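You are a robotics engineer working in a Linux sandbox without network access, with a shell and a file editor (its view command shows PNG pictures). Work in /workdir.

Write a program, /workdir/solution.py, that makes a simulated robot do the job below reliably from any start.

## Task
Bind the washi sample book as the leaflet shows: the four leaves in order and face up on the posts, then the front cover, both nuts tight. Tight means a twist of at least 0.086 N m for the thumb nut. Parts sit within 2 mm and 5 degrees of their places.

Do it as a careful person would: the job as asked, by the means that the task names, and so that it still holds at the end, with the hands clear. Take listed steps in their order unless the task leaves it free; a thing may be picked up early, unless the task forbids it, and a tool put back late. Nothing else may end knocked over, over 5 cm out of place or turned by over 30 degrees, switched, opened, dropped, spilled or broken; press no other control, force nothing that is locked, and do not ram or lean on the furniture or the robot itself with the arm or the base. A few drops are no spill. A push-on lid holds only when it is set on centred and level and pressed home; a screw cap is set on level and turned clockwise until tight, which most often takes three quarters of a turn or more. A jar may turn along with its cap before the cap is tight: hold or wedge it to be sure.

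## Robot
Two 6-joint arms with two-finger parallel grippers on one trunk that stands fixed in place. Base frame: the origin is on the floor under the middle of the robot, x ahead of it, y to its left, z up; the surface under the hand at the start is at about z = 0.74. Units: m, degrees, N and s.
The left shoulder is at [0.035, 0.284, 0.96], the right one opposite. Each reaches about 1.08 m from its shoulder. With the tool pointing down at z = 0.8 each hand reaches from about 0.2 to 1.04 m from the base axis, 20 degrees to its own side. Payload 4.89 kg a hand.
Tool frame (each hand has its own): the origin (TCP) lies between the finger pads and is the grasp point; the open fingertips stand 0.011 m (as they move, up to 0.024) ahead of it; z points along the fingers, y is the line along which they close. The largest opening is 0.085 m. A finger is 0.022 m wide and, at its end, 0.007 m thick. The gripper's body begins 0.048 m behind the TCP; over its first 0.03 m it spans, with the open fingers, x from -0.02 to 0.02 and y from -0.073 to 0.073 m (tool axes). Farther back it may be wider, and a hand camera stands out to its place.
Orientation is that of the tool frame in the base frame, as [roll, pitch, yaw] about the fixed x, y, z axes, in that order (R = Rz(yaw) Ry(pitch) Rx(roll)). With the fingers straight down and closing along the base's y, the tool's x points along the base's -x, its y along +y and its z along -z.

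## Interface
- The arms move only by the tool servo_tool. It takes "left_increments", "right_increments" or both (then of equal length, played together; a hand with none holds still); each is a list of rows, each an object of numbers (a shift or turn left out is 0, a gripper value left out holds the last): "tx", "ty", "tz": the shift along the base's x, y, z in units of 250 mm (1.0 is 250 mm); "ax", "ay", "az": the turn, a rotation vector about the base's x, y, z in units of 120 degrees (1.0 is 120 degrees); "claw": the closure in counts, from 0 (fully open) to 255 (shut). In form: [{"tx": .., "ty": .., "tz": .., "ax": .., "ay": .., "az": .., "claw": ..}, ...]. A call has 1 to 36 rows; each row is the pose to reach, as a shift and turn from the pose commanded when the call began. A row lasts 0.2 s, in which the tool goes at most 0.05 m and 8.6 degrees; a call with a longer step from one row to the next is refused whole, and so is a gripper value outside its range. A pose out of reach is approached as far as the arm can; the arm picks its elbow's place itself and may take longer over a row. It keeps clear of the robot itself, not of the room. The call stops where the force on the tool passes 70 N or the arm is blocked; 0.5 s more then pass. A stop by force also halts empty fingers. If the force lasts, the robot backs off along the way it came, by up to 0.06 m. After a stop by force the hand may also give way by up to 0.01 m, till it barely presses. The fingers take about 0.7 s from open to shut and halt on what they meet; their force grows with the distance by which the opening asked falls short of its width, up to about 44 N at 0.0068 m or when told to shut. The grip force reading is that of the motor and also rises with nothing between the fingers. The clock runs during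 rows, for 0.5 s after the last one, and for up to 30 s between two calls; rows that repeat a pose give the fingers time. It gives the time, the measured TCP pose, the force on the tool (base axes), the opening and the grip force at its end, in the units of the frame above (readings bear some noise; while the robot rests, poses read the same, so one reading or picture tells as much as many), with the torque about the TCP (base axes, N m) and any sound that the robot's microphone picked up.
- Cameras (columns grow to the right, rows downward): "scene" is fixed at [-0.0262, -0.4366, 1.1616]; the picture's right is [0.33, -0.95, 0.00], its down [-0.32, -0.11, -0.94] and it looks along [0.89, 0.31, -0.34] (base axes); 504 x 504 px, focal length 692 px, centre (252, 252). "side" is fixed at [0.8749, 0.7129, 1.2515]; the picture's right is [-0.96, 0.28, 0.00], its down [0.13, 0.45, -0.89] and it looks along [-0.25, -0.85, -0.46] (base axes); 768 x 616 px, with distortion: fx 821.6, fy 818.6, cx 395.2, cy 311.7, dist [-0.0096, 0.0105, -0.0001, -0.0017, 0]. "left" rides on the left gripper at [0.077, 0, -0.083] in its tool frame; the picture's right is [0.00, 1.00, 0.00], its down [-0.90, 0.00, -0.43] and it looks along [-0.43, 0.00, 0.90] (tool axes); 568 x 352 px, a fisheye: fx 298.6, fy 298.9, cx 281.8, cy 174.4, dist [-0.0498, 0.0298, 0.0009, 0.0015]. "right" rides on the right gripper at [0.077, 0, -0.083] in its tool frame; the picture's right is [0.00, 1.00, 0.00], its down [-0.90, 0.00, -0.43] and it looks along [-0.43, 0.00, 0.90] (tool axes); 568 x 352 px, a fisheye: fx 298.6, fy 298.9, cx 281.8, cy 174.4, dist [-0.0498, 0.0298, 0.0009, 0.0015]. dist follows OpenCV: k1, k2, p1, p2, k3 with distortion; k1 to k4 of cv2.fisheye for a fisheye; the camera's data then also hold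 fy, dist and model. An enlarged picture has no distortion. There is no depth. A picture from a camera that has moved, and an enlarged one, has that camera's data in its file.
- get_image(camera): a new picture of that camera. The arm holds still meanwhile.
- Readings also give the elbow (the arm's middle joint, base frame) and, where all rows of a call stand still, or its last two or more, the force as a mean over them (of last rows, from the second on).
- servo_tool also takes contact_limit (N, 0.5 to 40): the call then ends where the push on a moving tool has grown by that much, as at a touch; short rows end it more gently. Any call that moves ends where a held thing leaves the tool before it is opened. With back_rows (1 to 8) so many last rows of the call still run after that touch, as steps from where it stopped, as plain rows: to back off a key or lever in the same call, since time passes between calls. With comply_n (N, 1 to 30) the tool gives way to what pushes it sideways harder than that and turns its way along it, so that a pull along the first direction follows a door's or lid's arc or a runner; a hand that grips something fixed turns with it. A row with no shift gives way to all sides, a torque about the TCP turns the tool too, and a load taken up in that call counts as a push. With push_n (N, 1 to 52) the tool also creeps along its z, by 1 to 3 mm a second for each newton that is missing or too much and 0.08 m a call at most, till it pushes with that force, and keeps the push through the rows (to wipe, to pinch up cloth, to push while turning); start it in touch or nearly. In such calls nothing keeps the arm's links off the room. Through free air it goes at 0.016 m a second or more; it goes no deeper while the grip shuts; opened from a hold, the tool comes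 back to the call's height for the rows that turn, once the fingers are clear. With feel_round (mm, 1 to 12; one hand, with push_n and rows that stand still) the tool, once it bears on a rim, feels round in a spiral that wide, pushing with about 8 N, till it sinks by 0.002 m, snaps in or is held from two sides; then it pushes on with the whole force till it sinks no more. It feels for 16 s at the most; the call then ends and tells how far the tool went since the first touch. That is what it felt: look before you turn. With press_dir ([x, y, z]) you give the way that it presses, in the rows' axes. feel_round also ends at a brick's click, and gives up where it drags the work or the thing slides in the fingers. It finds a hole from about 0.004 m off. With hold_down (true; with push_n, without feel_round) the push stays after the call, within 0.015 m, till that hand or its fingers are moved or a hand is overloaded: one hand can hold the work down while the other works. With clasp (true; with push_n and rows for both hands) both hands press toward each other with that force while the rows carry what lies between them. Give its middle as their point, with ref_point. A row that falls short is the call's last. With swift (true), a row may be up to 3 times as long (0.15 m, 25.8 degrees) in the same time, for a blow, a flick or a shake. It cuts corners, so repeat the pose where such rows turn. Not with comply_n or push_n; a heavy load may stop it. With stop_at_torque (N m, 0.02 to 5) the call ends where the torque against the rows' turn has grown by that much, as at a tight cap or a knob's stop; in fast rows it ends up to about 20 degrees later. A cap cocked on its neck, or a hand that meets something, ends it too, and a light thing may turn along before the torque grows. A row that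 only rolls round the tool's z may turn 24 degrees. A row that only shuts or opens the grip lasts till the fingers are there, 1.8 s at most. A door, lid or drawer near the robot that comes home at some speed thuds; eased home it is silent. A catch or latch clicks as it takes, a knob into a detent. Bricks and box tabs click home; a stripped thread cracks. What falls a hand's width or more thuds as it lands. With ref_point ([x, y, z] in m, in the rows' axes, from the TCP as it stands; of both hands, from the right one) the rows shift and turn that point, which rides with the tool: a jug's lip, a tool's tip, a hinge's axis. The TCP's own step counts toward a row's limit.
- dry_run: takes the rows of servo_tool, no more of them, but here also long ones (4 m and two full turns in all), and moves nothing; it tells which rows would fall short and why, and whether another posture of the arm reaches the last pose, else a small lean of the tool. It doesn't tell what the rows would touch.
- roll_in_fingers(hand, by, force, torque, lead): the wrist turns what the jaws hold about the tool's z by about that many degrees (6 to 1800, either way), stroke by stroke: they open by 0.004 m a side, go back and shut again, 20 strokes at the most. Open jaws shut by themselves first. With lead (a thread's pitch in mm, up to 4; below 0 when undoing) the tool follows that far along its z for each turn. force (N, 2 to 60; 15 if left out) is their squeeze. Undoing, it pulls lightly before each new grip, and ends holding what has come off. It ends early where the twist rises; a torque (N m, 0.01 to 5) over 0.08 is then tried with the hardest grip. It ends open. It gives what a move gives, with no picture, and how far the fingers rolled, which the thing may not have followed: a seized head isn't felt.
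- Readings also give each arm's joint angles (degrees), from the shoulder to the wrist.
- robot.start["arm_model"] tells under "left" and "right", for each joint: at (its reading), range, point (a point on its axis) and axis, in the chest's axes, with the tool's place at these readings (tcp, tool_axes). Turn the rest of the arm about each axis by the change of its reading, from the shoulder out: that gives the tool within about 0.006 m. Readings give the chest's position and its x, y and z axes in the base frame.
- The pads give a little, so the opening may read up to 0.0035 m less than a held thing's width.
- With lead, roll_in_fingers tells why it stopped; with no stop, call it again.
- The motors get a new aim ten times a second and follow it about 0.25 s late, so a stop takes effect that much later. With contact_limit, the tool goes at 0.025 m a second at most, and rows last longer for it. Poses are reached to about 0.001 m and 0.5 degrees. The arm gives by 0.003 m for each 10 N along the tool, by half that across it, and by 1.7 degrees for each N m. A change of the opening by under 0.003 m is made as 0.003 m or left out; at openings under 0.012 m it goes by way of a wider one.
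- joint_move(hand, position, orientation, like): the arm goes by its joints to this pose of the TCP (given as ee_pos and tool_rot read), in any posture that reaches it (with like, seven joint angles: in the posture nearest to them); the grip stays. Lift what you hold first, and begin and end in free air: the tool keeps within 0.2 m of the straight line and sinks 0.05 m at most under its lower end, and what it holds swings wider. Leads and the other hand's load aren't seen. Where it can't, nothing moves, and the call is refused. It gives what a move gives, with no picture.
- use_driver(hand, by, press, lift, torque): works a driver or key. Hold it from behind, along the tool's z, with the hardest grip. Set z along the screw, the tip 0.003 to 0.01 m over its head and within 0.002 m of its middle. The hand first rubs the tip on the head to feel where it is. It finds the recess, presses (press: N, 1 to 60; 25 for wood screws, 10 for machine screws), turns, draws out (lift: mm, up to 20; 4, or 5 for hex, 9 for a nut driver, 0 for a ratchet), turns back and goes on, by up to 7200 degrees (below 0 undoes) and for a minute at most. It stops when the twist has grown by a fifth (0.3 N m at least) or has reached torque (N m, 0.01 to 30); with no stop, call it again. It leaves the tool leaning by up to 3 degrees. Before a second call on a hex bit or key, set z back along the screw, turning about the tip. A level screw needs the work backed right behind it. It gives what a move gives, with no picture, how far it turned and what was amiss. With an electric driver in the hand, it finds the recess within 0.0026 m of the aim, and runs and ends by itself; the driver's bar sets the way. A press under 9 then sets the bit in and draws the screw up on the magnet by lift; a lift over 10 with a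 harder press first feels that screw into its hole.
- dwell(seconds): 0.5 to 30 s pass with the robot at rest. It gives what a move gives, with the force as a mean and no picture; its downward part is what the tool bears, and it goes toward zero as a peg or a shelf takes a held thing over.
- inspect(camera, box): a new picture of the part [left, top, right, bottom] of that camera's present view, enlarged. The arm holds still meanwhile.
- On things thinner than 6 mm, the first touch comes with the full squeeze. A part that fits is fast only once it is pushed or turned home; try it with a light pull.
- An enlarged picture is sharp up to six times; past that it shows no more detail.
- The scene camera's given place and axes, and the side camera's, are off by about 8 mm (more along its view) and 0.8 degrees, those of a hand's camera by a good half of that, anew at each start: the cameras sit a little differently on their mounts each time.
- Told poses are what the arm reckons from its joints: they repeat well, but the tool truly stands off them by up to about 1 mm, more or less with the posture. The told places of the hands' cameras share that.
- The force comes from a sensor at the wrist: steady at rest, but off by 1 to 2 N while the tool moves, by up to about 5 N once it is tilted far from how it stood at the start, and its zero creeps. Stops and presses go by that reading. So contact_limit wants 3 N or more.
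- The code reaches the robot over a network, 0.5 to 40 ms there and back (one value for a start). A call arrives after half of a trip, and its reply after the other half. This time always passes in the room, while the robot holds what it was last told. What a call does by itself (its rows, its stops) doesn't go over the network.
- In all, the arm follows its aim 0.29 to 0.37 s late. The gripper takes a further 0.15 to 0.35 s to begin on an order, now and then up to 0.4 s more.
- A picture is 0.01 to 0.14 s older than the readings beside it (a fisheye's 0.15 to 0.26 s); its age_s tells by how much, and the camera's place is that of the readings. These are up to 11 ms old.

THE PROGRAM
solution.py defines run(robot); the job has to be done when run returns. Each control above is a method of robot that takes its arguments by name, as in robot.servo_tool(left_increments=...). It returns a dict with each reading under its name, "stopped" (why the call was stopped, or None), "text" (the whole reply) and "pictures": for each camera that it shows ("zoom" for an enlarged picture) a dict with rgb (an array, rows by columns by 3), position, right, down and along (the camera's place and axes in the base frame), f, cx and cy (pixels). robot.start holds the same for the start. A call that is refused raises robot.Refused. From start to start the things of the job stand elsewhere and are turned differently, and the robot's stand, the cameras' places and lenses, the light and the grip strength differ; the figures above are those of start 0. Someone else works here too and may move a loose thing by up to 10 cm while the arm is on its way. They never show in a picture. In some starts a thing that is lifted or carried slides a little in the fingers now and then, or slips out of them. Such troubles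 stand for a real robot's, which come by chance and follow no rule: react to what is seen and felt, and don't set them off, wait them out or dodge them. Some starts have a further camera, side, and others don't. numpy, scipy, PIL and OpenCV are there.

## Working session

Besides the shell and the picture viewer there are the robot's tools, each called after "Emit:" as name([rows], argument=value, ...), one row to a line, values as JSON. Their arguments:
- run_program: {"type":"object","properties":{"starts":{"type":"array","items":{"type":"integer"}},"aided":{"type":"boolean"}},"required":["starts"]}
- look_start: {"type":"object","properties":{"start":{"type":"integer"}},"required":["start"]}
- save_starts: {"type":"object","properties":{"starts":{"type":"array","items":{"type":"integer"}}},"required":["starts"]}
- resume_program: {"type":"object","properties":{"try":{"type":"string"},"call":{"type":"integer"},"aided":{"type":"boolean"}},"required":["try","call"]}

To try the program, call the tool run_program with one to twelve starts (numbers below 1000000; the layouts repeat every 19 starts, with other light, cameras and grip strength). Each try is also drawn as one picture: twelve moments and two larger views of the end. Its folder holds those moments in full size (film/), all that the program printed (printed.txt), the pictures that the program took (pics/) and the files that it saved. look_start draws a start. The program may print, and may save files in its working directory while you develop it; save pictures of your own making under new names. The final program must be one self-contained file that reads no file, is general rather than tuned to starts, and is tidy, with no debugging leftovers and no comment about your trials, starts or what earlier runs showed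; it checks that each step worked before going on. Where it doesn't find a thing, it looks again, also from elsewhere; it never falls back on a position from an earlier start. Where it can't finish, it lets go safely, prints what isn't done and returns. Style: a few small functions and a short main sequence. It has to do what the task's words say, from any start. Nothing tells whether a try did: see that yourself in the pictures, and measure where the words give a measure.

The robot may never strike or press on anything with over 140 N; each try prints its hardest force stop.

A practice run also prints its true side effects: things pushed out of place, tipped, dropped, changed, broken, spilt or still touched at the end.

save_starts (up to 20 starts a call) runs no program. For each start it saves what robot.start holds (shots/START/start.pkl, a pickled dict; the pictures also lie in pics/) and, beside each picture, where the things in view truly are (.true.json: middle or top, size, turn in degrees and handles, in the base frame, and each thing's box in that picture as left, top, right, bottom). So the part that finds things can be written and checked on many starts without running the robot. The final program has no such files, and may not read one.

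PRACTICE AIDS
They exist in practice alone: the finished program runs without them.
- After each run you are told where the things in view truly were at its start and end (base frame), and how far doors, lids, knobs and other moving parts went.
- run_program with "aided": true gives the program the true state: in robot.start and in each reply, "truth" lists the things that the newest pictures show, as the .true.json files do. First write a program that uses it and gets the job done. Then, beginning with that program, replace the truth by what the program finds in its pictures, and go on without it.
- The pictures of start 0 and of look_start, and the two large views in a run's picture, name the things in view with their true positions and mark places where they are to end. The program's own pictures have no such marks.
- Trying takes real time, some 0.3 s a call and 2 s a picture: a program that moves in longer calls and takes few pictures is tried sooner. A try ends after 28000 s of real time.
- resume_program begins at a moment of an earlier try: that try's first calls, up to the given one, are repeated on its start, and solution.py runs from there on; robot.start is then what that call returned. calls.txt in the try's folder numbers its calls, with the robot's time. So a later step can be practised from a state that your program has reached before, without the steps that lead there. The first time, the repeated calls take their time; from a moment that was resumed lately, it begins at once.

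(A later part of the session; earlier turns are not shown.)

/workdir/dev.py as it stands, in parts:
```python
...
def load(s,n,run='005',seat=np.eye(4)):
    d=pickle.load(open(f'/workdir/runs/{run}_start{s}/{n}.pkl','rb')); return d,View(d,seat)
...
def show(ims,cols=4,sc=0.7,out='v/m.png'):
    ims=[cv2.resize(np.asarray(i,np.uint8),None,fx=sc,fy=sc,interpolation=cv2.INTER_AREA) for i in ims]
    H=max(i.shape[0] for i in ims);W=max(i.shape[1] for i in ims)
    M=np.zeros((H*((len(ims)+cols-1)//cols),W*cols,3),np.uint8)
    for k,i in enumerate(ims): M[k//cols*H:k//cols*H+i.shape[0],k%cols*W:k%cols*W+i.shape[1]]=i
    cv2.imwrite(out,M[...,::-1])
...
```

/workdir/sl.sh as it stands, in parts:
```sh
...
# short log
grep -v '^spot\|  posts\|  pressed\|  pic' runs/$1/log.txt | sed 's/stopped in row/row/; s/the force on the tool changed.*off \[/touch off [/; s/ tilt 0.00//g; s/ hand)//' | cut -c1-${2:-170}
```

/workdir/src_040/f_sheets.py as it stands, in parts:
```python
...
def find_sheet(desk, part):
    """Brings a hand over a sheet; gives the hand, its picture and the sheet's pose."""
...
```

View /workdir/v/m.png

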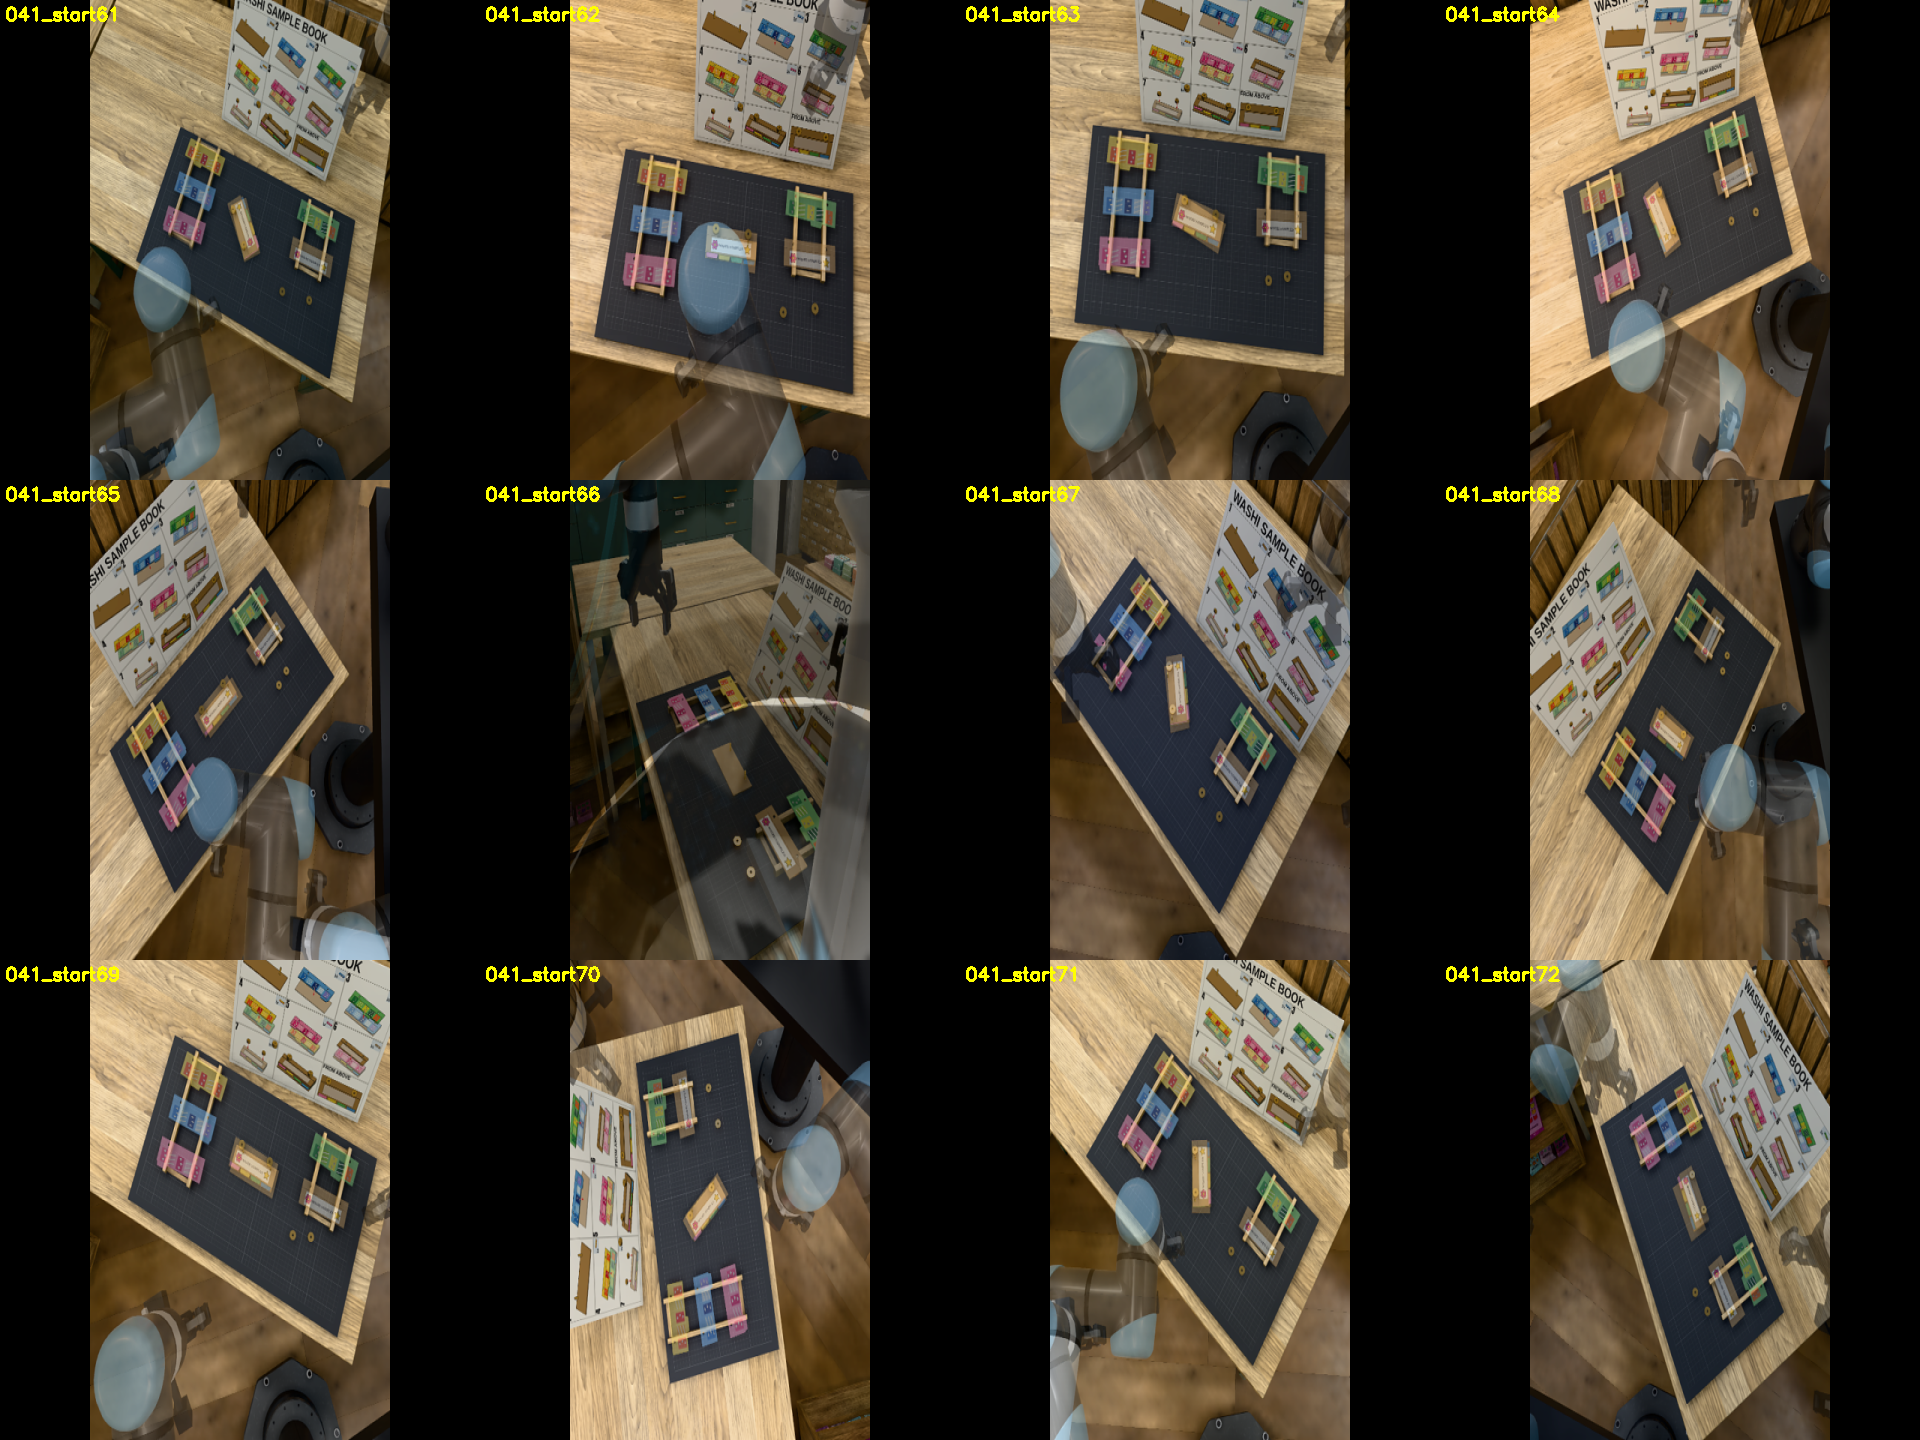

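Emit:
run_program(starts=[73,74,75,76,77,78,79,80,81,82,83,84])

```text
start 73: the program ran to its end; ended at 772 s after 378 calls; force stops 0; side effects: none; picture: runs/042_start73/film.png
truly, at the start (base frame, m): back cover middle [0.665, -0.064, 0.758], turned 57.0 degrees; blue sample leaf middle [0.814, 0.056, 0.763], turned -133.0 degrees; green sample leaf middle [0.57, -0.308, 0.763], turned -138.0 degrees; yellow sample leaf middle [0.878, -0.008, 0.763], turned -137.0 degrees; pink sample leaf middle [0.75, 0.119, 0.763], turned -132.0 degrees; front cover middle [0.509, -0.248, 0.763], turned -133.0 degrees; thumb nut middle [0.477, -0.152, 0.753], turned -135.0 degrees; thumb nut middle [0.442, -0.166, 0.753], turned -90.0 degrees; short leaf rest middle [0.541, -0.279, 0.755], turned -135.0 degrees; sample book leaflet middle [0.912, -0.257, 0.873], turned -144.0 degrees; black work mat middle [0.636, -0.071, 0.744], turned -135.0 degrees; long leaf rest middle [0.817, 0.053, 0.755], turned -135.0 degrees
truly, at the end (base frame, m): back cover middle [0.672, -0.055, 0.758], turned 58.0 degrees; blue sample leaf middle [0.673, -0.054, 0.752], turned 59.0 degrees; green sample leaf middle [0.672, -0.054, 0.754], turned 58.0 degrees; yellow sample leaf middle [0.672, -0.054, 0.756], turned 58.0 degrees; pink sample leaf middle [0.673, -0.055, 0.758], turned 58.0 degrees; front cover middle [0.669, -0.053, 0.76], turned 58.0 degrees; thumb nut middle [0.679, -0.006, 0.767], turned 173.0 degrees; thumb nut middle [0.631, -0.082, 0.767], turned -142.0 degrees; short leaf rest middle [0.542, -0.279, 0.755], turned -135.0 degrees
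The book is bound and both nuts are tight.

start 74: the program ran to its end; ended at 678 s after 350 calls; force stops 0; side effects: none; picture: runs/042_start74/film.png
truly, at the start (base frame, m): back cover middle [0.709, 0.031, 0.758], turned -125.0 degrees; blue sample leaf middle [0.849, 0.162, 0.763], turned -133.0 degrees; green sample leaf middle [0.605, -0.202, 0.763], turned -138.0 degrees; yellow sample leaf middle [0.913, 0.098, 0.763], turned -137.0 degrees; pink sample leaf middle [0.785, 0.225, 0.763], turned -132.0 degrees; front cover middle [0.544, -0.142, 0.763], turned -133.0 degrees; thumb nut middle [0.513, -0.046, 0.753], turned -135.0 degrees; thumb nut middle [0.484, -0.094, 0.753], turned -73.0 degrees; black work mat middle [0.672, 0.035, 0.744], turned -135.0 degrees; short leaf rest middle [0.576, -0.173, 0.755], turned -135.0 degrees; long leaf rest middle [0.852, 0.159, 0.755], turned -135.0 degrees; sample book leaflet middle [0.898, -0.157, 0.873], turned -133.0 degrees
truly, at the end (base frame, m): back cover middle [0.718, 0.036, 0.758], turned -124.0 degrees; blue sample leaf middle [0.718, 0.036, 0.752], turned -124.0 degrees; green sample leaf middle [0.718, 0.036, 0.754], turned -124.0 degrees; yellow sample leaf middle [0.718, 0.036, 0.756], turned -124.0 degrees; pink sample leaf middle [0.718, 0.036, 0.758], turned -124.0 degrees; front cover middle [0.721, 0.034, 0.76], turned -124.0 degrees; thumb nut middle [0.71, -0.013, 0.767], turned -22.0 degrees; thumb nut middle [0.76, 0.062, 0.767], turned -69.0 degrees; short leaf rest middle [0.577, -0.173, 0.755], turned -135.0 degrees
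The book is bound and both nuts are tight.

start 75: the program ran to its end; ended at 755 s after 378 calls; force stops 0; side effects: none; picture: runs/042_start75/film.png
truly, at the start (base frame, m): back cover middle [0.686, -0.029, 0.758], turned 16.0 degrees; blue sample leaf middle [0.849, 0.091, 0.763], turned -133.0 degrees; green sample leaf middle [0.605, -0.273, 0.763], turned -138.0 degrees; yellow sample leaf middle [0.913, 0.028, 0.763], turned -137.0 degrees; pink sample leaf middle [0.785, 0.155, 0.763], turned -132.0 degrees; front cover middle [0.544, -0.212, 0.763], turned -133.0 degrees; thumb nut middle [0.513, -0.117, 0.753], turned -135.0 degrees; thumb nut middle [0.473, -0.131, 0.753], turned -115.0 degrees; black work mat middle [0.672, -0.035, 0.744], turned -135.0 degrees; short leaf rest middle [0.576, -0.244, 0.755], turned -135.0 degrees; long leaf rest middle [0.852, 0.088, 0.755], turned -135.0 degrees; sample book leaflet middle [0.903, -0.261, 0.873], turned -126.0 degrees
truly, at the end (base frame, m): back cover middle [0.697, -0.017, 0.758], turned 14.0 degrees; blue sample leaf middle [0.697, -0.017, 0.752], turned 14.0 degrees; green sample leaf middle [0.698, -0.017, 0.754], turned 13.0 degrees; yellow sample leaf middle [0.698, -0.017, 0.756], turned 14.0 degrees; pink sample leaf middle [0.697, -0.017, 0.758], turned 14.0 degrees; front cover middle [0.696, -0.014, 0.76], turned 13.0 degrees; thumb nut middle [0.736, 0.013, 0.767], turned 122.0 degrees; thumb nut middle [0.649, -0.008, 0.767], turned 147.0 degrees; short leaf rest middle [0.577, -0.244, 0.755], turned -135.0 degrees
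The book is bound and both nuts are tight.

start 76: the program ran to its end; ended at 1374 s after 559 calls; force stops 0; side effects: none; picture: runs/042_start76/film.png
truly, at the start (base frame, m): back cover middle [0.761, -0.013, 0.758], turned 112.0 degrees; blue sample leaf middle [0.883, 0.059, 0.763], turned -134.0 degrees; green sample leaf middle [0.633, -0.3, 0.763], turned -139.0 degrees; yellow sample leaf middle [0.946, -0.005, 0.763], turned -138.0 degrees; pink sample leaf middle [0.821, 0.124, 0.763], turned -133.0 degrees; front cover middle [0.573, -0.239, 0.763], turned -134.0 degrees; thumb nut middle [0.543, -0.143, 0.753], turned -136.0 degrees; thumb nut middle [0.496, -0.188, 0.753], turned -136.0 degrees; short leaf rest middle [0.604, -0.271, 0.755], turned -136.0 degrees; sample book leaflet middle [0.846, -0.359, 0.873], turned -131.0 degrees; black work mat middle [0.704, -0.064, 0.744], turned -136.0 degrees; long leaf rest middle [0.886, 0.056, 0.755], turned -136.0 degrees
truly, at the end (base frame, m): back cover middle [0.761, -0.013, 0.758], turned 112.0 degrees; blue sample leaf middle [0.761, -0.014, 0.752], turned 112.0 degrees; green sample leaf middle [0.761, -0.014, 0.754], turned 112.0 degrees; yellow sample leaf middle [0.904, -0.028, 0.749], turned -39.0 degrees; pink sample leaf middle [0.825, 0.131, 0.763], turned -122.0 degrees; front cover middle [0.573, -0.239, 0.763], turned -134.0 degrees; thumb nut middle [0.543, -0.143, 0.753], turned -136.0 degrees; thumb nut middle [0.496, -0.188, 0.753], turned -136.0 degrees; short leaf rest middle [0.605, -0.271, 0.755], turned -136.0 degrees
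Stopped: the yellow leaf could not be put on the posts. Not done: the yellow leaf on the posts, the pink leaf on the posts, the front cover on the posts, the first nut, the second nut.

start 77: the program ran to its end; ended at 732 s after 364 calls; force stops 0; side effects: none; picture: runs/042_start77/film.png
truly, at the start (base frame, m): back cover middle [0.682, 0.044, 0.758], turned -109.0 degrees; blue sample leaf middle [0.857, 0.178, 0.763], turned -133.0 degrees; green sample leaf middle [0.612, -0.186, 0.763], turned -138.0 degrees; yellow sample leaf middle [0.92, 0.114, 0.763], turned -137.0 degrees; pink sample leaf middle [0.793, 0.241, 0.763], turned -132.0 degrees; front cover middle [0.552, -0.125, 0.763], turned -133.0 degrees; thumb nut middle [0.502, -0.029, 0.753], turned -131.0 degrees; thumb nut middle [0.459, -0.086, 0.753], turned -31.0 degrees; sample book leaflet middle [0.832, -0.239, 0.873], turned -135.0 degrees; short leaf rest middle [0.583, -0.157, 0.755], turned -135.0 degrees; black work mat middle [0.679, 0.051, 0.744], turned -135.0 degrees; long leaf rest middle [0.86, 0.175, 0.755], turned -135.0 degrees
truly, at the end (base frame, m): back cover middle [0.698, 0.033, 0.758], turned -109.0 degrees; blue sample leaf middle [0.698, 0.033, 0.752], turned -109.0 degrees; green sample leaf middle [0.698, 0.033, 0.754], turned -109.0 degrees; yellow sample leaf middle [0.698, 0.033, 0.756], turned -109.0 degrees; pink sample leaf middle [0.697, 0.033, 0.758], turned -109.0 degrees; front cover middle [0.701, 0.032, 0.76], turned -109.0 degrees; thumb nut middle [0.731, 0.069, 0.767], turned -117.0 degrees; thumb nut middle [0.702, -0.016, 0.767], turned -15.0 degrees; short leaf rest middle [0.584, -0.158, 0.755], turned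 -135.0 degrees
The book is bound and both nuts are tight.

start 78: the program ran to its end; ended at 709 s after 352 calls; force stops 0; side effects: none; picture: runs/042_start78/film.png
truly, at the start (base frame, m): back cover middle [0.646, 0.006, 0.758], turned -7.0 degrees; blue sample leaf middle [0.814, 0.126, 0.763], turned -133.0 degrees; green sample leaf middle [0.57, -0.238, 0.763], turned -138.0 degrees; yellow sample leaf middle [0.878, 0.063, 0.763], turned -137.0 degrees; pink sample leaf middle [0.75, 0.19, 0.763], turned -132.0 degrees; front cover middle [0.509, -0.177, 0.763], turned -133.0 degrees; thumb nut middle [0.478, -0.065, 0.753], turned 26.0 degrees; thumb nut middle [0.448, -0.105, 0.753], turned 162.0 degrees; short leaf rest middle [0.541, -0.209, 0.755], turned -135.0 degrees; sample book leaflet middle [0.841, -0.241, 0.873], turned -138.0 degrees; black work mat middle [0.636, 0.0, 0.744], turned -135.0 degrees; long leaf rest middle [0.817, 0.124, 0.755], turned -135.0 degrees
truly, at the end (base frame, m): back cover middle [0.657, 0.001, 0.758], turned -5.0 degrees; blue sample leaf middle [0.657, 0.001, 0.752], turned -5.0 degrees; green sample leaf middle [0.657, 0.001, 0.754], turned -5.0 degrees; yellow sample leaf middle [0.657, 0.001, 0.756], turned -5.0 degrees; pink sample leaf middle [0.657, 0.0, 0.758], turned -5.0 degrees; front cover middle [0.657, 0.004, 0.76], turned -5.0 degrees; thumb nut middle [0.704, 0.017, 0.767], turned -34.0 degrees; thumb nut middle [0.614, 0.025, 0.767], turned 105.0 degrees; short leaf rest middle [0.541, -0.209, 0.755], turned -135.0 degrees
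The book is bound and both nuts are tight.

start 79: the program ran to its end; ended at 789 s after 404 calls; force stops 0; side effects: none; picture: runs/042_start79/film.png
truly, at the start (base frame, m): back cover middle [0.763, -0.043, 0.758], turned 167.0 degrees; blue sample leaf middle [0.885, 0.056, 0.763], turned -133.0 degrees; green sample leaf middle [0.641, -0.308, 0.763], turned -138.0 degrees; yellow sample leaf middle [0.948, -0.008, 0.763], turned -137.0 degrees; pink sample leaf middle [0.821, 0.119, 0.763], turned -132.0 degrees; front cover middle [0.58, -0.248, 0.763], turned -133.0 degrees; thumb nut middle [0.526, -0.17, 0.753], turned -83.0 degrees; thumb nut middle [0.499, -0.221, 0.753], turned 133.0 degrees; short leaf rest middle [0.612, -0.279, 0.755], turned -135.0 degrees; sample book leaflet middle [0.916, -0.318, 0.873], turned -139.0 degrees; black work mat middle [0.707, -0.071, 0.744], turned -135.0 degrees
truly, at the end (base frame, m): back cover middle [0.778, -0.037, 0.758], turned 169.0 degrees; blue sample leaf middle [0.779, -0.038, 0.752], turned 169.0 degrees; green sample leaf middle [0.779, -0.037, 0.754], turned 169.0 degrees; yellow sample leaf middle [0.779, -0.037, 0.756], turned 170.0 degrees; pink sample leaf middle [0.779, -0.037, 0.758], turned 169.0 degrees; front cover middle [0.779, -0.041, 0.76], turned 169.0 degrees; thumb nut middle [0.73, -0.048, 0.767], turned 149.0 degrees; thumb nut middle [0.819, -0.065, 0.767], turned 30.0 degrees; short leaf rest middle [0.612, -0.279, 0.755], turned -135.0 degrees
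The book is bound and both nuts are tight.

start 80: the program ran to its end; ended at 684 s after 341 calls; force stops 0; side effects: none; picture: runs/042_start80/film.png
truly, at the start (base frame, m): back cover middle [0.738, 0.021, 0.758], turned -4.0 degrees; blue sample leaf middle [0.889, 0.151, 0.763], turned -133.0 degrees; green sample leaf middle [0.646, -0.214, 0.763], turned -138.0 degrees; yellow sample leaf middle [0.953, 0.088, 0.763], turned -137.0 degrees; pink sample leaf middle [0.825, 0.214, 0.763], turned -132.0 degrees; front cover middle [0.585, -0.153, 0.763], turned -133.0 degrees; thumb nut middle [0.559, -0.032, 0.753], turned 105.0 degrees; thumb nut middle [0.507, -0.104, 0.753], turned -135.0 degrees; short leaf rest middle [0.617, -0.185, 0.755], turned -135.0 degrees; sample book leaflet middle [0.948, -0.227, 0.873], turned -138.0 degrees; long leaf rest middle [0.892, 0.148, 0.755], turned -135.0 degrees; black work mat middle [0.712, 0.024, 0.744], turned -135.0 degrees
truly, at the end (base frame, m): back cover middle [0.75, 0.018, 0.758], turned -3.0 degrees; blue sample leaf middle [0.751, 0.017, 0.752], turned -3.0 degrees; green sample leaf middle [0.751, 0.017, 0.754], turned -3.0 degrees; yellow sample leaf middle [0.75, 0.017, 0.756], turned -3.0 degrees; pink sample leaf middle [0.75, 0.017, 0.758], turned -3.0 degrees; front cover middle [0.75, 0.021, 0.76], turned -3.0 degrees; thumb nut middle [0.796, 0.035, 0.767], turned -142.0 degrees; thumb nut middle [0.707, 0.04, 0.767], turned -13.0 degrees; short leaf rest middle [0.617, -0.185, 0.755], turned -135.0 degrees
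The book is bound and both nuts are tight.

start 81: the program ran to its end; ended at 747 s after 372 calls; force stops 0; side effects: none; picture: runs/042_start81/film.png
truly, at the start (base frame, m): back cover middle [0.683, 0.024, 0.758], turned -135.0 degrees; blue sample leaf middle [0.849, 0.162, 0.763], turned -133.0 degrees; green sample leaf middle [0.605, -0.202, 0.763], turned -138.0 degrees; yellow sample leaf middle [0.913, 0.098, 0.763], turned -137.0 degrees; pink sample leaf middle [0.785, 0.225, 0.763], turned -132.0 degrees; front cover middle [0.544, -0.142, 0.763], turned -133.0 degrees; thumb nut middle [0.513, -0.02, 0.753], turned 43.0 degrees; thumb nut middle [0.467, -0.092, 0.753], turned -135.0 degrees; short leaf rest middle [0.576, -0.173, 0.755], turned -135.0 degrees; sample book leaflet middle [0.85, -0.244, 0.873], turned -136.0 degrees; black work mat middle [0.672, 0.035, 0.744], turned -135.0 degrees; long leaf rest middle [0.852, 0.159, 0.755], turned -135.0 degrees
truly, at the end (base frame, m): back cover middle [0.697, 0.029, 0.758], turned -136.0 degrees; blue sample leaf middle [0.697, 0.029, 0.752], turned -136.0 degrees; green sample leaf middle [0.697, 0.03, 0.754], turned -137.0 degrees; yellow sample leaf middle [0.697, 0.03, 0.756], turned -137.0 degrees; pink sample leaf middle [0.697, 0.029, 0.758], turned -137.0 degrees; front cover middle [0.7, 0.026, 0.76], turned -136.0 degrees; thumb nut middle [0.743, 0.046, 0.767], turned 25.0 degrees; thumb nut middle [0.678, -0.016, 0.767], turned -28.0 degrees; short leaf rest middle [0.577, -0.173, 0.755], turned -135.0 degrees
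The book is bound and both nuts are tight.

start 82: the program ran to its end; ended at 710 s after 367 calls; force stops 0; side effects: none; picture: runs/042_start82/film.png
truly, at the start (base frame, m): back cover middle [0.661, -0.075, 0.758], turned -154.0 degrees; blue sample leaf middle [0.814, 0.056, 0.763], turned -133.0 degrees; green sample leaf middle [0.57, -0.308, 0.763], turned -138.0 degrees; yellow sample leaf middle [0.878, -0.008, 0.763], turned -137.0 degrees; pink sample leaf middle [0.75, 0.119, 0.763], turned -132.0 degrees; front cover middle [0.509, -0.248, 0.763], turned -133.0 degrees; thumb nut middle [0.46, -0.154, 0.753], turned -83.0 degrees; thumb nut middle [0.431, -0.198, 0.753], turned -135.0 degrees; short leaf rest middle [0.541, -0.279, 0.755], turned -135.0 degrees; sample book leaflet middle [0.836, -0.287, 0.873], turned -135.0 degrees; black work mat middle [0.636, -0.071, 0.744], turned -135.0 degrees; long leaf rest middle [0.817, 0.053, 0.755], turned -135.0 degrees
truly, at the end (base frame, m): back cover middle [0.67, -0.069, 0.758], turned -149.0 degrees; blue sample leaf middle [0.67, -0.068, 0.752], turned -149.0 degrees; green sample leaf middle [0.67, -0.068, 0.754], turned -149.0 degrees; yellow sample leaf middle [0.67, -0.068, 0.756], turned -149.0 degrees; pink sample leaf middle [0.67, -0.068, 0.758], turned -149.0 degrees; front cover middle [0.673, -0.072, 0.76], turned -150.0 degrees; thumb nut middle [0.719, -0.063, 0.767], turned -160.0 degrees; thumb nut middle [0.642, -0.109, 0.767], turned 145.0 degrees; short leaf rest middle [0.542, -0.279, 0.755], turned -135.0 degrees
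The book is bound and both nuts are tight.

start 83: the program ran to its end; ended at 643 s after 345 calls; force stops 0; side effects: none; picture: runs/042_start83/film.png
truly, at the start (base frame, m): back cover middle [0.711, 0.125, 0.758], turned 145.0 degrees; blue sample leaf middle [0.849, 0.232, 0.763], turned -133.0 degrees; green sample leaf middle [0.605, -0.132, 0.763], turned -138.0 degrees; yellow sample leaf middle [0.913, 0.169, 0.763], turned -137.0 degrees; pink sample leaf middle [0.786, 0.296, 0.763], turned -132.0 degrees; front cover middle [0.544, -0.071, 0.763], turned -133.0 degrees; thumb nut middle [0.513, 0.025, 0.753], turned -135.0 degrees; thumb nut middle [0.45, -0.028, 0.753], turned 45.0 degrees; short leaf rest middle [0.576, -0.103, 0.755], turned -135.0 degrees; sample book leaflet middle [0.829, -0.174, 0.873], turned -139.0 degrees; black work mat middle [0.672, 0.106, 0.744], turned -135.0 degrees; long leaf rest middle [0.852, 0.23, 0.755], turned -135.0 degrees
truly, at the end (base frame, m): back cover middle [0.715, 0.129, 0.758], turned 148.0 degrees; blue sample leaf middle [0.715, 0.129, 0.752], turned 149.0 degrees; green sample leaf middle [0.715, 0.129, 0.754], turned 148.0 degrees; yellow sample leaf middle [0.715, 0.129, 0.756], turned 148.0 degrees; pink sample leaf middle [0.715, 0.129, 0.758], turned 149.0 degrees; front cover middle [0.713, 0.125, 0.76], turned 149.0 degrees; thumb nut middle [0.666, 0.135, 0.767], turned -54.0 degrees; thumb nut middle [0.743, 0.088, 0.767], turned 141.0 degrees; short leaf rest middle [0.577, -0.103, 0.755], turned -135.0 degrees
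The book is bound and both nuts are tight.

start 84: the program ran to its end; ended at 872 s after 451 calls; force stops 0; side effects: none; picture: runs/042_start84/film.png
truly, at the start (base frame, m): back cover middle [0.672, 0.024, 0.758], turned -134.0 degrees; blue sample leaf middle [0.836, 0.165, 0.763], turned -132.0 degrees; green sample leaf middle [0.598, -0.203, 0.763], turned -137.0 degrees; yellow sample leaf middle [0.9, 0.102, 0.763], turned -136.0 degrees; pink sample leaf middle [0.771, 0.227, 0.763], turned -131.0 degrees; front cover middle [0.536, -0.144, 0.763], turned -132.0 degrees; thumb nut middle [0.484, -0.041, 0.753], turned 134.0 degrees; thumb nut middle [0.461, -0.076, 0.753], turned 98.0 degrees; short leaf rest middle [0.569, -0.175, 0.755], turned -134.0 degrees; black work mat middle [0.66, 0.035, 0.744], turned -134.0 degrees; long leaf rest middle [0.839, 0.162, 0.755], turned -134.0 degrees; sample book leaflet middle [0.894, -0.165, 0.873], turned -133.0 degrees
truly, at the end (base frame, m): back cover middle [0.679, 0.03, 0.758], turned -134.0 degrees; blue sample leaf middle [0.679, 0.03, 0.752], turned -134.0 degrees; green sample leaf middle [0.679, 0.03, 0.754], turned -135.0 degrees; yellow sample leaf middle [0.679, 0.03, 0.756], turned -134.0 degrees; pink sample leaf middle [0.679, 0.03, 0.758], turned -135.0 degrees; front cover middle [0.682, 0.028, 0.76], turned -134.0 degrees; thumb nut middle [0.724, 0.049, 0.767], turned 124.0 degrees; thumb nut middle [0.662, -0.016, 0.767], turned 148.0 degrees; short leaf rest middle [0.569, -0.175, 0.755], turned -134.0 degrees
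The book is bound and both nuts are tight.
```

```bash
cd /workdir; ./st.sh 042_start76 042_start79 042_start84 042_start73 | cut -c1-1800; grep -n 'plan yellow\|gripped sheet\|PUSH\|STOP\|measure yellow.*True' runs/042_start76/log.txt | sed -n 5,50p | sed 's/stopped in row/row/; s/the force on the tool changed.*off \[/touch off [/' | cut -c1-150
```

```text
== 042_start76
call(0.21) calr(0.47) SLIP@86.2 R | blue l180/18@13 low12.9 low12.3 SLIP@190.8 R | yellow r180/18@13 MISS PUSH[-70.0.0.]0.3 R | yellow r180/6@52 MISS PUSH[-70.0.0.]-0.1 R | yellow r180/6@52 MISS PUSH[-70.0.0.]-0.2 R | yellow r0/18@52 MISS PUSH[-70.0.0.]0.5 R | yellow r0/18@52 MISS PUSH[-70.0.0.]-0.3 R | yellow r0/18@52 MISS SHORT@475.7 PUSH[70.0.0.]2.6 SHORT@481.5 PUSH[0.25.0.]2.6 PUSH[0.-30.0.]-0.2 R | yellow r0/18@52 MISS SHORT@541.8 PUSH[70.0.0.]2.8 SHORT@547.7 PUSH[0.25.0.]2.5 PUSH[0.-30.0.]0.3 R | yellow r180/-18@52 MISS SHORT@598.7 PUSH[70.0.0.]2.7 SHORT@606.4 PUSH[0.25.0.]2.3 PUSH[0.-30.0.]0.2 R | yellow r180/-18@52 MISS SHORT@676.5 PUSH[70.0.0.]1.8 SHORT@682.2 PUSH[0.25.0.]2.7 PUSH[0.-30.0.]-0.1 R | yellow r0/18@52 MISS SHORT@733.0 PUSH[70.0.0.]2.6 SHORT@738.8 PUSH[0.25.0.]2.7 PUSH[0.-30.0.]-0.3 R | yellow r0/18@13 MISS SHORT@850.0 PUSH[70.0.0.]0.2 R | yellow l0/0@-52 MISS SHORT@964.3 PUSH[0.25.0.]2.5 SHORT@969.6 PUSH[70.0.0.]2.4 SHORT@975.1 PUSH[0.-30.0.]2.7 PUSH[-70.0.0.]0.4 R | yellow l0/0@-52 MISS SHORT@1107.8 PUSH[0.25.0.]4.9 SHORT@1112.7 PUSH[70.0.0.]2.4 SHORT@1118.3 PUSH[0.-30.0.]2.5 PUSH[-70.0.0.]0.4 R | yellow l180/0@-52 MISS SHORT@1174.9 PUSH[0.25.0.]12.5 SHORT@1179.6 PUSH[70.0.0.]0.8 R | yellow l180/0@-52 MISS SHORT@1209.4 PUSH[0.25.0.]2.2 SHORT@1214.7 PUSH[70.0.0.]2.4 SHORT@1220.9 PUSH[0.-30.0.]2.6 PUSH[-70.0.0.]0.3 R | yellow l0/0@-52 MISS SHORT@1274.5 PUSH[0.25.0.]2.2 SHORT@1279.7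 PUSH[70.0.0.]2.3 SHORT@1285.2 PUSH[0.-30.0.]2.4 PUSH[-70.0.0.]0.1 R | yellow l0/0@-52 MISS SHORT@1331.7 PUSH[0.25.0.]2.4 SHORT@1336.9 PUSH[70.0.0.]2.4 SHORT@1342.5 PUSH[0.-30.0.]2.5 PUSH[-70.0.0.]0.3 R
== 042_start79
call(0.37) calr(0.24) low13.7 low13.0 slide(-1,3,4deg) low12.8 low8.7 SLIP@214.0 R | front l0/0@-13 low6.5 | nut SLIP@282.7 R | nut h(0.3,-0.3,17.3,0) sunk1.29 ....... 39T 34T 8T seat0.57 R | nut SLIP@550.1 R | nut h(-0.3,-0.3,17.0,0) sunk1.39 ....... 56T 44F 13T 12T seat0.58 R
== 042_start84
call(0.26) calr(0.24) low14.3 low12.5 SLIP@149.9 R low10.7 low8.8 low7.9 | nut SLIP@281.3 R | nut h(0.4,-0.1,16.9,1) sunk-0.10 h(0.3,-0.1,17.1,2) sunk2.05 ....... 28T 19T 6T seat0.62 R | nut R TIP0. | nut R TIP90 | nut R | nut h(0.9,0.1,17.0,0) sunk1.68 ....... 32T 17T 14T seat0.48 R
== 042_start73
call(0.41) calr(0.38) low13.8 low12.2 low10.0 SLIP@190.2 R | pink l180/18@52 slide(-1,3,3deg) low8.9 low7.0 | nut h(0.1,-0.2,16.9,1) sunk1.22 ....... 45T 16T 2T seat0.38 R | nut h(0.6,-0.2,17.3,0) sunk1.77 ....... 34T 14T 5T seat0.34 R
53:gripped sheet -0.0 F [-0.3, 0.4, 0.4] T [-0.04, 0.04, -0.01] gap 0.0500 grip 19.9
72:gripped sheet 0.0 F [0.1, -0.3, 0.7] T [0.03, 0.04, 0.0] gap 0.0500 grip 20.2
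88:preplan yellow leaf right 180 12 26 1.55 [0 0 0 0 0 0 0 0 0 0 0]
90:  measure yellow leaf (948.8 -9.4 764.4 yaw -138.09 tilt 0.40) [1.   1.   1.   1.   1.   0.42] like 0.91 True
92:preplan yellow leaf right 180 12 26 1.55 [0 0 0 0 0 0 0 0 0 0 0]
93:gripped sheet 0.0 F [0.4, -0.8, 3.2] T [0.06, 0.1, 0.03] gap 0.0500 grip 20.4
94:   STOP right 190.8 row 16 (right hand): the held thing left the tool; the commanded pose is now the measured one off [ 10.14 -52.41  -2.79] F [0.1
107:preplan yellow leaf right 180 12 13 1.46 [0 0 0 0 0 0 0 0 0 0 0]
109:  measure yellow leaf (818.9 6.0 759.1 yaw -40.29 tilt 8.56) [1.   0.98 1.   1.   0.75 0.58] like 0.75 True
111:plan yellow leaf right 180 18 13 2.17 [0.98 0.82 0.54 0.5  0.45 0.23 0.07 0.19 0.26 0.31 0.3 ]
112:   STOP right 233.0 row 9 (right hand): touch off [-0.35  0.16  4.5 ] F [-0.3, -0.2, 0.7] T [0.01, -0.05, 0.03] gap 0.0568 grip 0.0
113:gripped sheet -3.2 F [0.7, 0.9, 1.6] T [-0.02, -0.03, 0.05] gap 0.0467 grip 0.5
114:PUSH [-70.   0.   0.] 0.3
124:preplan yellow leaf right 180 12 13 1.46 [0 0 0 0 0 0 0 0 0 0 0]
126:  measure yellow leaf (834.7 -11.3 758.2 yaw -41.70 tilt 9.27) [1.   1.   1.   1.   0.67 0.33] like 0.84 True
128:plan yellow leaf right 180 6 52 5.52 [0.73 0.68 0.66 0.66 0.52 0.29 0.23 0.23 0.23 0.17 0.17]
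129:   STOP right 278.2 row 9 (right hand): touch off [ 0.24 -0.11  7.91] F [-0.3, -0.5, 1.2] T [0.07, -0.05, 0.02] gap 0.0573 grip 0.1
130:gripped sheet -3.2 F [-0.3, -0.1, 0.3] T [0.02, -0.02, 0.01] gap 0.0465 grip 0.1
131:PUSH [-70.   0.   0.] -0.1
141:preplan yellow leaf right 180 12 13 1.46 [0 0 0 0 0 0 0 0 0 0 0]
143:  measure yellow leaf (836.3 -13.0 754.2 yaw -43.04 tilt 4.07) [1.   1.   1.   1.   0.58 0.5 ] like 0.88 True
145:plan yellow leaf right 180 6 52 6.45 [0.75 0.77 0.85 0.85 0.83 0.62 0.4  0.4  0.37 0.39 0.31]
146:   STOP right 318.4 row 9 (right hand): touch off [ 0.05 -0.29  6.18] F [-0.2, -0.3, 0.1] T [0.03, -0.01, 0.03] gap 0.0568 grip 0.0
147:gripped sheet -3.3 F [-0.5, -0.2, 0.1] T [0.03, -0.06, 0.02] gap 0.0467 grip 0.0
148:PUSH [-70.   0.   0.] -0.2
161:preplan yellow leaf right 0 -6 39 1.75 [0 0 0 0 0 0 0 0 0 0 0]
163:  measure yellow leaf (851.1 -23.8 753.7 yaw -42.65 tilt 2.76) [1.   1.   1.   1.   0.75 0.92] like 0.90 True
165:plan yellow leaf right 0 18 52 6.15 [0.61 0.64 0.57 0.54 0.55 0.4  0.3  0.31 0.33 0.35 0.26]
166:   STOP right 377.8 row 8 (right hand): touch off [-0.3  -0.47  6.33] F [-0.7, 0.0, 1.2] T [0.04, -0.01, 0.01] gap 0.0573 grip 0.1
167:gripped sheet -3.5 F [0.0, 0.5, 0.5] T [-0.06, 0.04, -0.02] gap 0.0465 grip 0.1
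168:PUSH [-70.   0.   0.] 0.5
178:preplan yellow leaf right 0 -6 39 1.75 [0 0 0 0 0 0 0 0 0 0 0]
180:  measure yellow leaf (853.8 -25.6 751.6 yaw -42.90 tilt 0.98) [1.   1.   1.   1.   0.83 0.92] like 0.92 True
182:plan yellow leaf right 0 18 52 6.17 [0.74 0.72 0.72 0.8  0.83 0.6  0.37 0.39 0.37 0.33 0.26]
183:   STOP right 424.7 row 8 (right hand): touch off [0.15 0.04 6.47] F [-0.4, 0.0, 1.3] T [0.01, 0.04, -0.02] gap 0.0573 grip 0.2
184:gripped sheet -2.7 F [0.2, -0.2, 0.4] T [0.05, 0.08, -0.03] gap 0.0473 grip 0.2
185:PUSH [-70.   0.   0.] -0.3
195:preplan yellow leaf right 0 0 26 2.30 [0 0 0 0 0 0 0 0 0 0 0]
197:  measure yellow leaf (879.7 -49.5 750.3 yaw -42.99 tilt 0.35) [1.   1.   1.   1.   0.83 0.92] like 0.91 True
199:plan yellow leaf right 0 18 52 6.11 [0.28 0.39 0.44 0.42 0.46 0.35 0.3  0.31 0.33 0.33 0.6 ]
200:   STOP right 469.4 row 9 (right hand): touch off [ 0.05 -0.01  7.88] F [-0.3, -0.3, 0.7] T [0.03, -0.01, -0.01] gap 0.0573 grip 0.1
201:gripped sheet -2.7 F [-0.1, -0.1, 0.0] T [0.0, 0.03, -0.01] gap 0.0473 grip 0.0
202:   STOP right 475.7 SHORT off [-7.51  4.94 -0.  ] F [-0.9, 0.5, 0.6] T [-0.07, -0.08, 0.0] gap 0.0000 grip 34.0
203:   STOP right 479.2 row 15 (right hand): touch off [-0.4   0.3   2.64] F [-0.1, 0.2, 1.2] T [-0.03, 0.02, 0.01] gap 0.0000 grip 32.3
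204:PUSH [70.  0.  0.] 2.6
205:   STOP right 481.5 SHORT off [ 22.74 -77.29  -0.  ] F [0.0, -0.4, 0.6] T [0.07, 0.03, 0.01] gap 0.0000 grip 33.9
```

View /workdir/runs/042_start76/film.png

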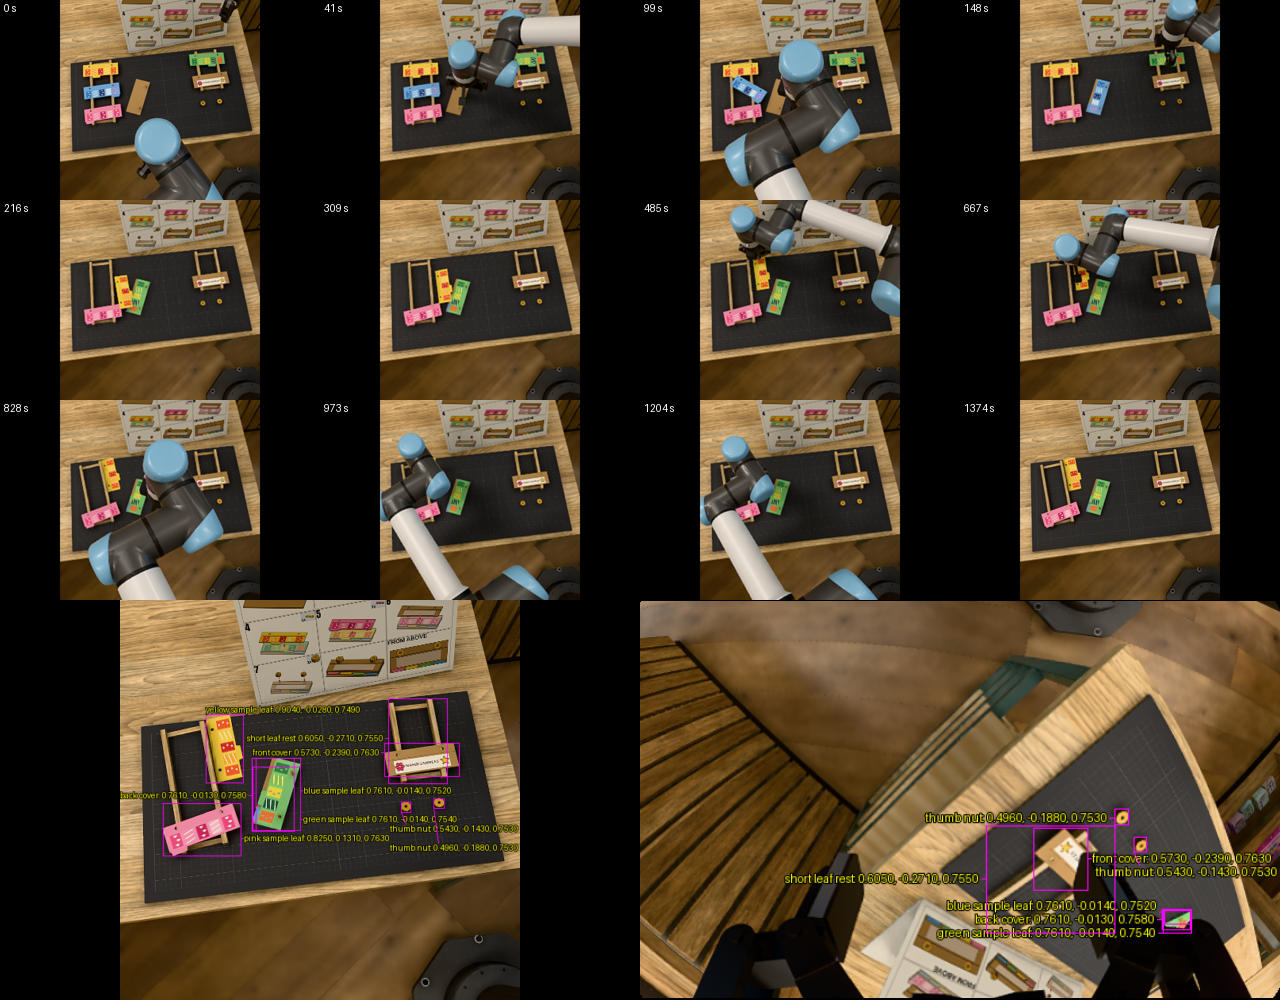

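```bash
cd /workdir && python3 - <<'E'
from dev import *
fs=sorted(glob.glob('runs/042_start76/*find_sheet.pkl'))
ims=[]
for f in [fs[k] for k in (4,5,6,8,9,10,14,len(fs)-1)]:
    d=pickle.load(open(f,'rb'))
    i=np.asarray(d['rgb']); s=420/max(i.shape[:2]); ims.append(cv2.resize(i,None,fx=s,fy=s,interpolation=cv2.INTER_AREA)); print(f[-22:],end=' ')
show(ims,4,0.8)
E
grep -n 'measure yellow.*True\|^plan yellow\|PUSH\|SHORT' runs/042_start76/log.txt | sed -n 22,62p | cut -c1-110
```

```text
76/p026_find_sheet.pkl 76/p029_find_sheet.pkl 76/p032_find_sheet.pkl 76/p039_find_sheet.pkl 76/p042_find_sheet.pkl 76/p045_find_sheet.pkl 76/p059_find_sheet.pkl 76/p100_find_sheet.pkl 207:PUSH [ 0. 25.  0.] 2.6
208:PUSH [  0. -30.   0.] -0.2
220:  measure yellow leaf (879.6 -49.4 750.3 yaw -42.90 tilt 0.62) [1.   1.   1.   1.   0.75 0.92] like 0.90 T
222:plan yellow leaf right 0 18 52 6.22 [0.28 0.4  0.47 0.65 0.62 0.39 0.31 0.35 0.33 0.37 0.76]
225:   STOP right 541.8 SHORT off [-7.67  6.31 -0.5 ] F [-0.6, -0.8, 0.3] T [0.1, -0.06, 0.01] gap 0.0000 grip
227:PUSH [70.  0.  0.] 2.8
228:   STOP right 547.7 SHORT off [ 15.72 -55.56  -0.6 ] F [-0.1, -0.4, 0.5] T [0.06, 0.01, 0.01] gap 0.0000 g
230:PUSH [ 0. 25.  0.] 2.5
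231:PUSH [  0. -30.   0.] 0.3
243:  measure yellow leaf (880.1 -49.1 750.2 yaw -42.95 tilt 0.35) [1.   1.   1.   1.   1.   0.83] like 0.90 T
245:plan yellow leaf right 180 -18 52 6.58 [0.28 0.33 0.44 0.6  0.67 0.46 0.33 0.31 0.31 0.35 0.72]
248:   STOP right 598.7 SHORT off [-8.08  5.5  -0.5 ] F [0.0, -0.8, -0.3] T [0.09, 0.02, 0.0] gap 0.0000 grip 
250:PUSH [70.  0.  0.] 2.7
251:   STOP right 606.4 SHORT off [ 10.73 -40.31   0.1 ] F [0.1, -0.6, 0.2] T [0.1, 0.03, 0.0] gap 0.0000 grip
253:PUSH [ 0. 25.  0.] 2.3
254:PUSH [  0. -30.   0.] 0.2
272:  measure yellow leaf (881.3 -47.8 750.3 yaw -43.04 tilt 0.57) [1.   1.   1.   1.   0.92 0.83] like 0.90 T
274:plan yellow leaf right 180 -18 52 6.58 [0.26 0.46 0.49 0.71 0.69 0.42 0.3  0.33 0.31 0.35 0.72]
277:   STOP right 676.5 SHORT off [-9.53  6.61  0.1 ] F [-0.3, -0.8, 0.5] T [0.09, -0.03, 0.02] gap 0.0000 gri
279:PUSH [70.  0.  0.] 1.8
280:   STOP right 682.2 SHORT off [ 20.54 -71.65  -0.5 ] F [-0.3, -0.8, 0.0] T [0.1, -0.03, 0.02] gap 0.0000 g
282:PUSH [ 0. 25.  0.] 2.7
283:PUSH [  0. -30.   0.] -0.1
295:  measure yellow leaf (883.1 -45.6 750.4 yaw -43.24 tilt 0.49) [1.   1.   1.   1.   0.83 0.83] like 0.89 T
297:plan yellow leaf right 0 18 52 5.49 [0.12 0.14 0.21 0.37 0.47 0.3  0.28 0.28 0.26 0.17 0.49]
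300:   STOP right 733.0 SHORT off [-10.22   6.56  -0.5 ] F [-0.1, -0.1, 0.4] T [0.02, 0.02, 0.0] gap 0.0000 gr
302:PUSH [70.  0.  0.] 2.6
303:   STOP right 738.8 SHORT off [ 20.14 -76.72  -0.8 ] F [-0.2, -0.7, 0.1] T [0.1, -0.02, 0.0] gap 0.0000 gr
305:PUSH [ 0. 25.  0.] 2.7
306:PUSH [  0. -30.   0.] -0.3
318:  measure yellow leaf (908.5 -18.9 750.3 yaw -37.89 tilt 0.11) [0.   0.81 0.   1.   0.83 0.58] like 0.65 T
319:  measure yellow leaf (914.2 -22.3 760.9 yaw -37.91 tilt 0.12) [0.78 0.53 0.   0.96 0.17 0.  ] like 0.60 T
320:  measure yellow leaf (911.7 -21.0 760.1 yaw -37.91 tilt 6.87) [0.8  0.75 0.   0.   0.17 0.  ] like 0.62 T
322:  measure yellow leaf (904.6 -17.6 746.3 yaw -37.86 tilt 21.40) [0.32 0.72 0.   0.04 0.   0.  ] like 0.63 
323:  measure yellow leaf (914.2 -22.1 766.2 yaw -37.77 tilt 12.34) [0.65 0.52 0.   0.12 0.08 0.  ] like 0.56 
325:  measure yellow leaf (896.9 -21.3 763.7 yaw -41.06 tilt 16.20) [0.17 0.   0.   0.   0.   0.17] like 0.52 
326:  measure yellow leaf (913.0 -22.3 760.5 yaw -37.90 tilt 9.65) [0.78 0.7  0.   0.12 0.08 0.  ] like 0.62 T
327:  measure yellow leaf (912.1 -21.6 760.5 yaw -37.90 tilt 9.89) [0.8  0.73 0.   0.12 0.08 0.  ] like 0.62 T
328:  measure yellow leaf (909.8 -19.8 760.5 yaw -37.90 tilt 9.47) [0.81 0.77 0.   0.   0.   0.  ] like 0.62 T
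330:  measure yellow leaf (908.9 -19.9 742.2 yaw -37.11 tilt 10.66) [0.12 0.56 0.   0.   0.   0.67] like 0.58 
331:  measure yellow leaf (914.1 -22.3 760.9 yaw -37.91 tilt 0.10) [0.78 0.55 0.   0.96 0.08 0.  ] like 0.60 T
```

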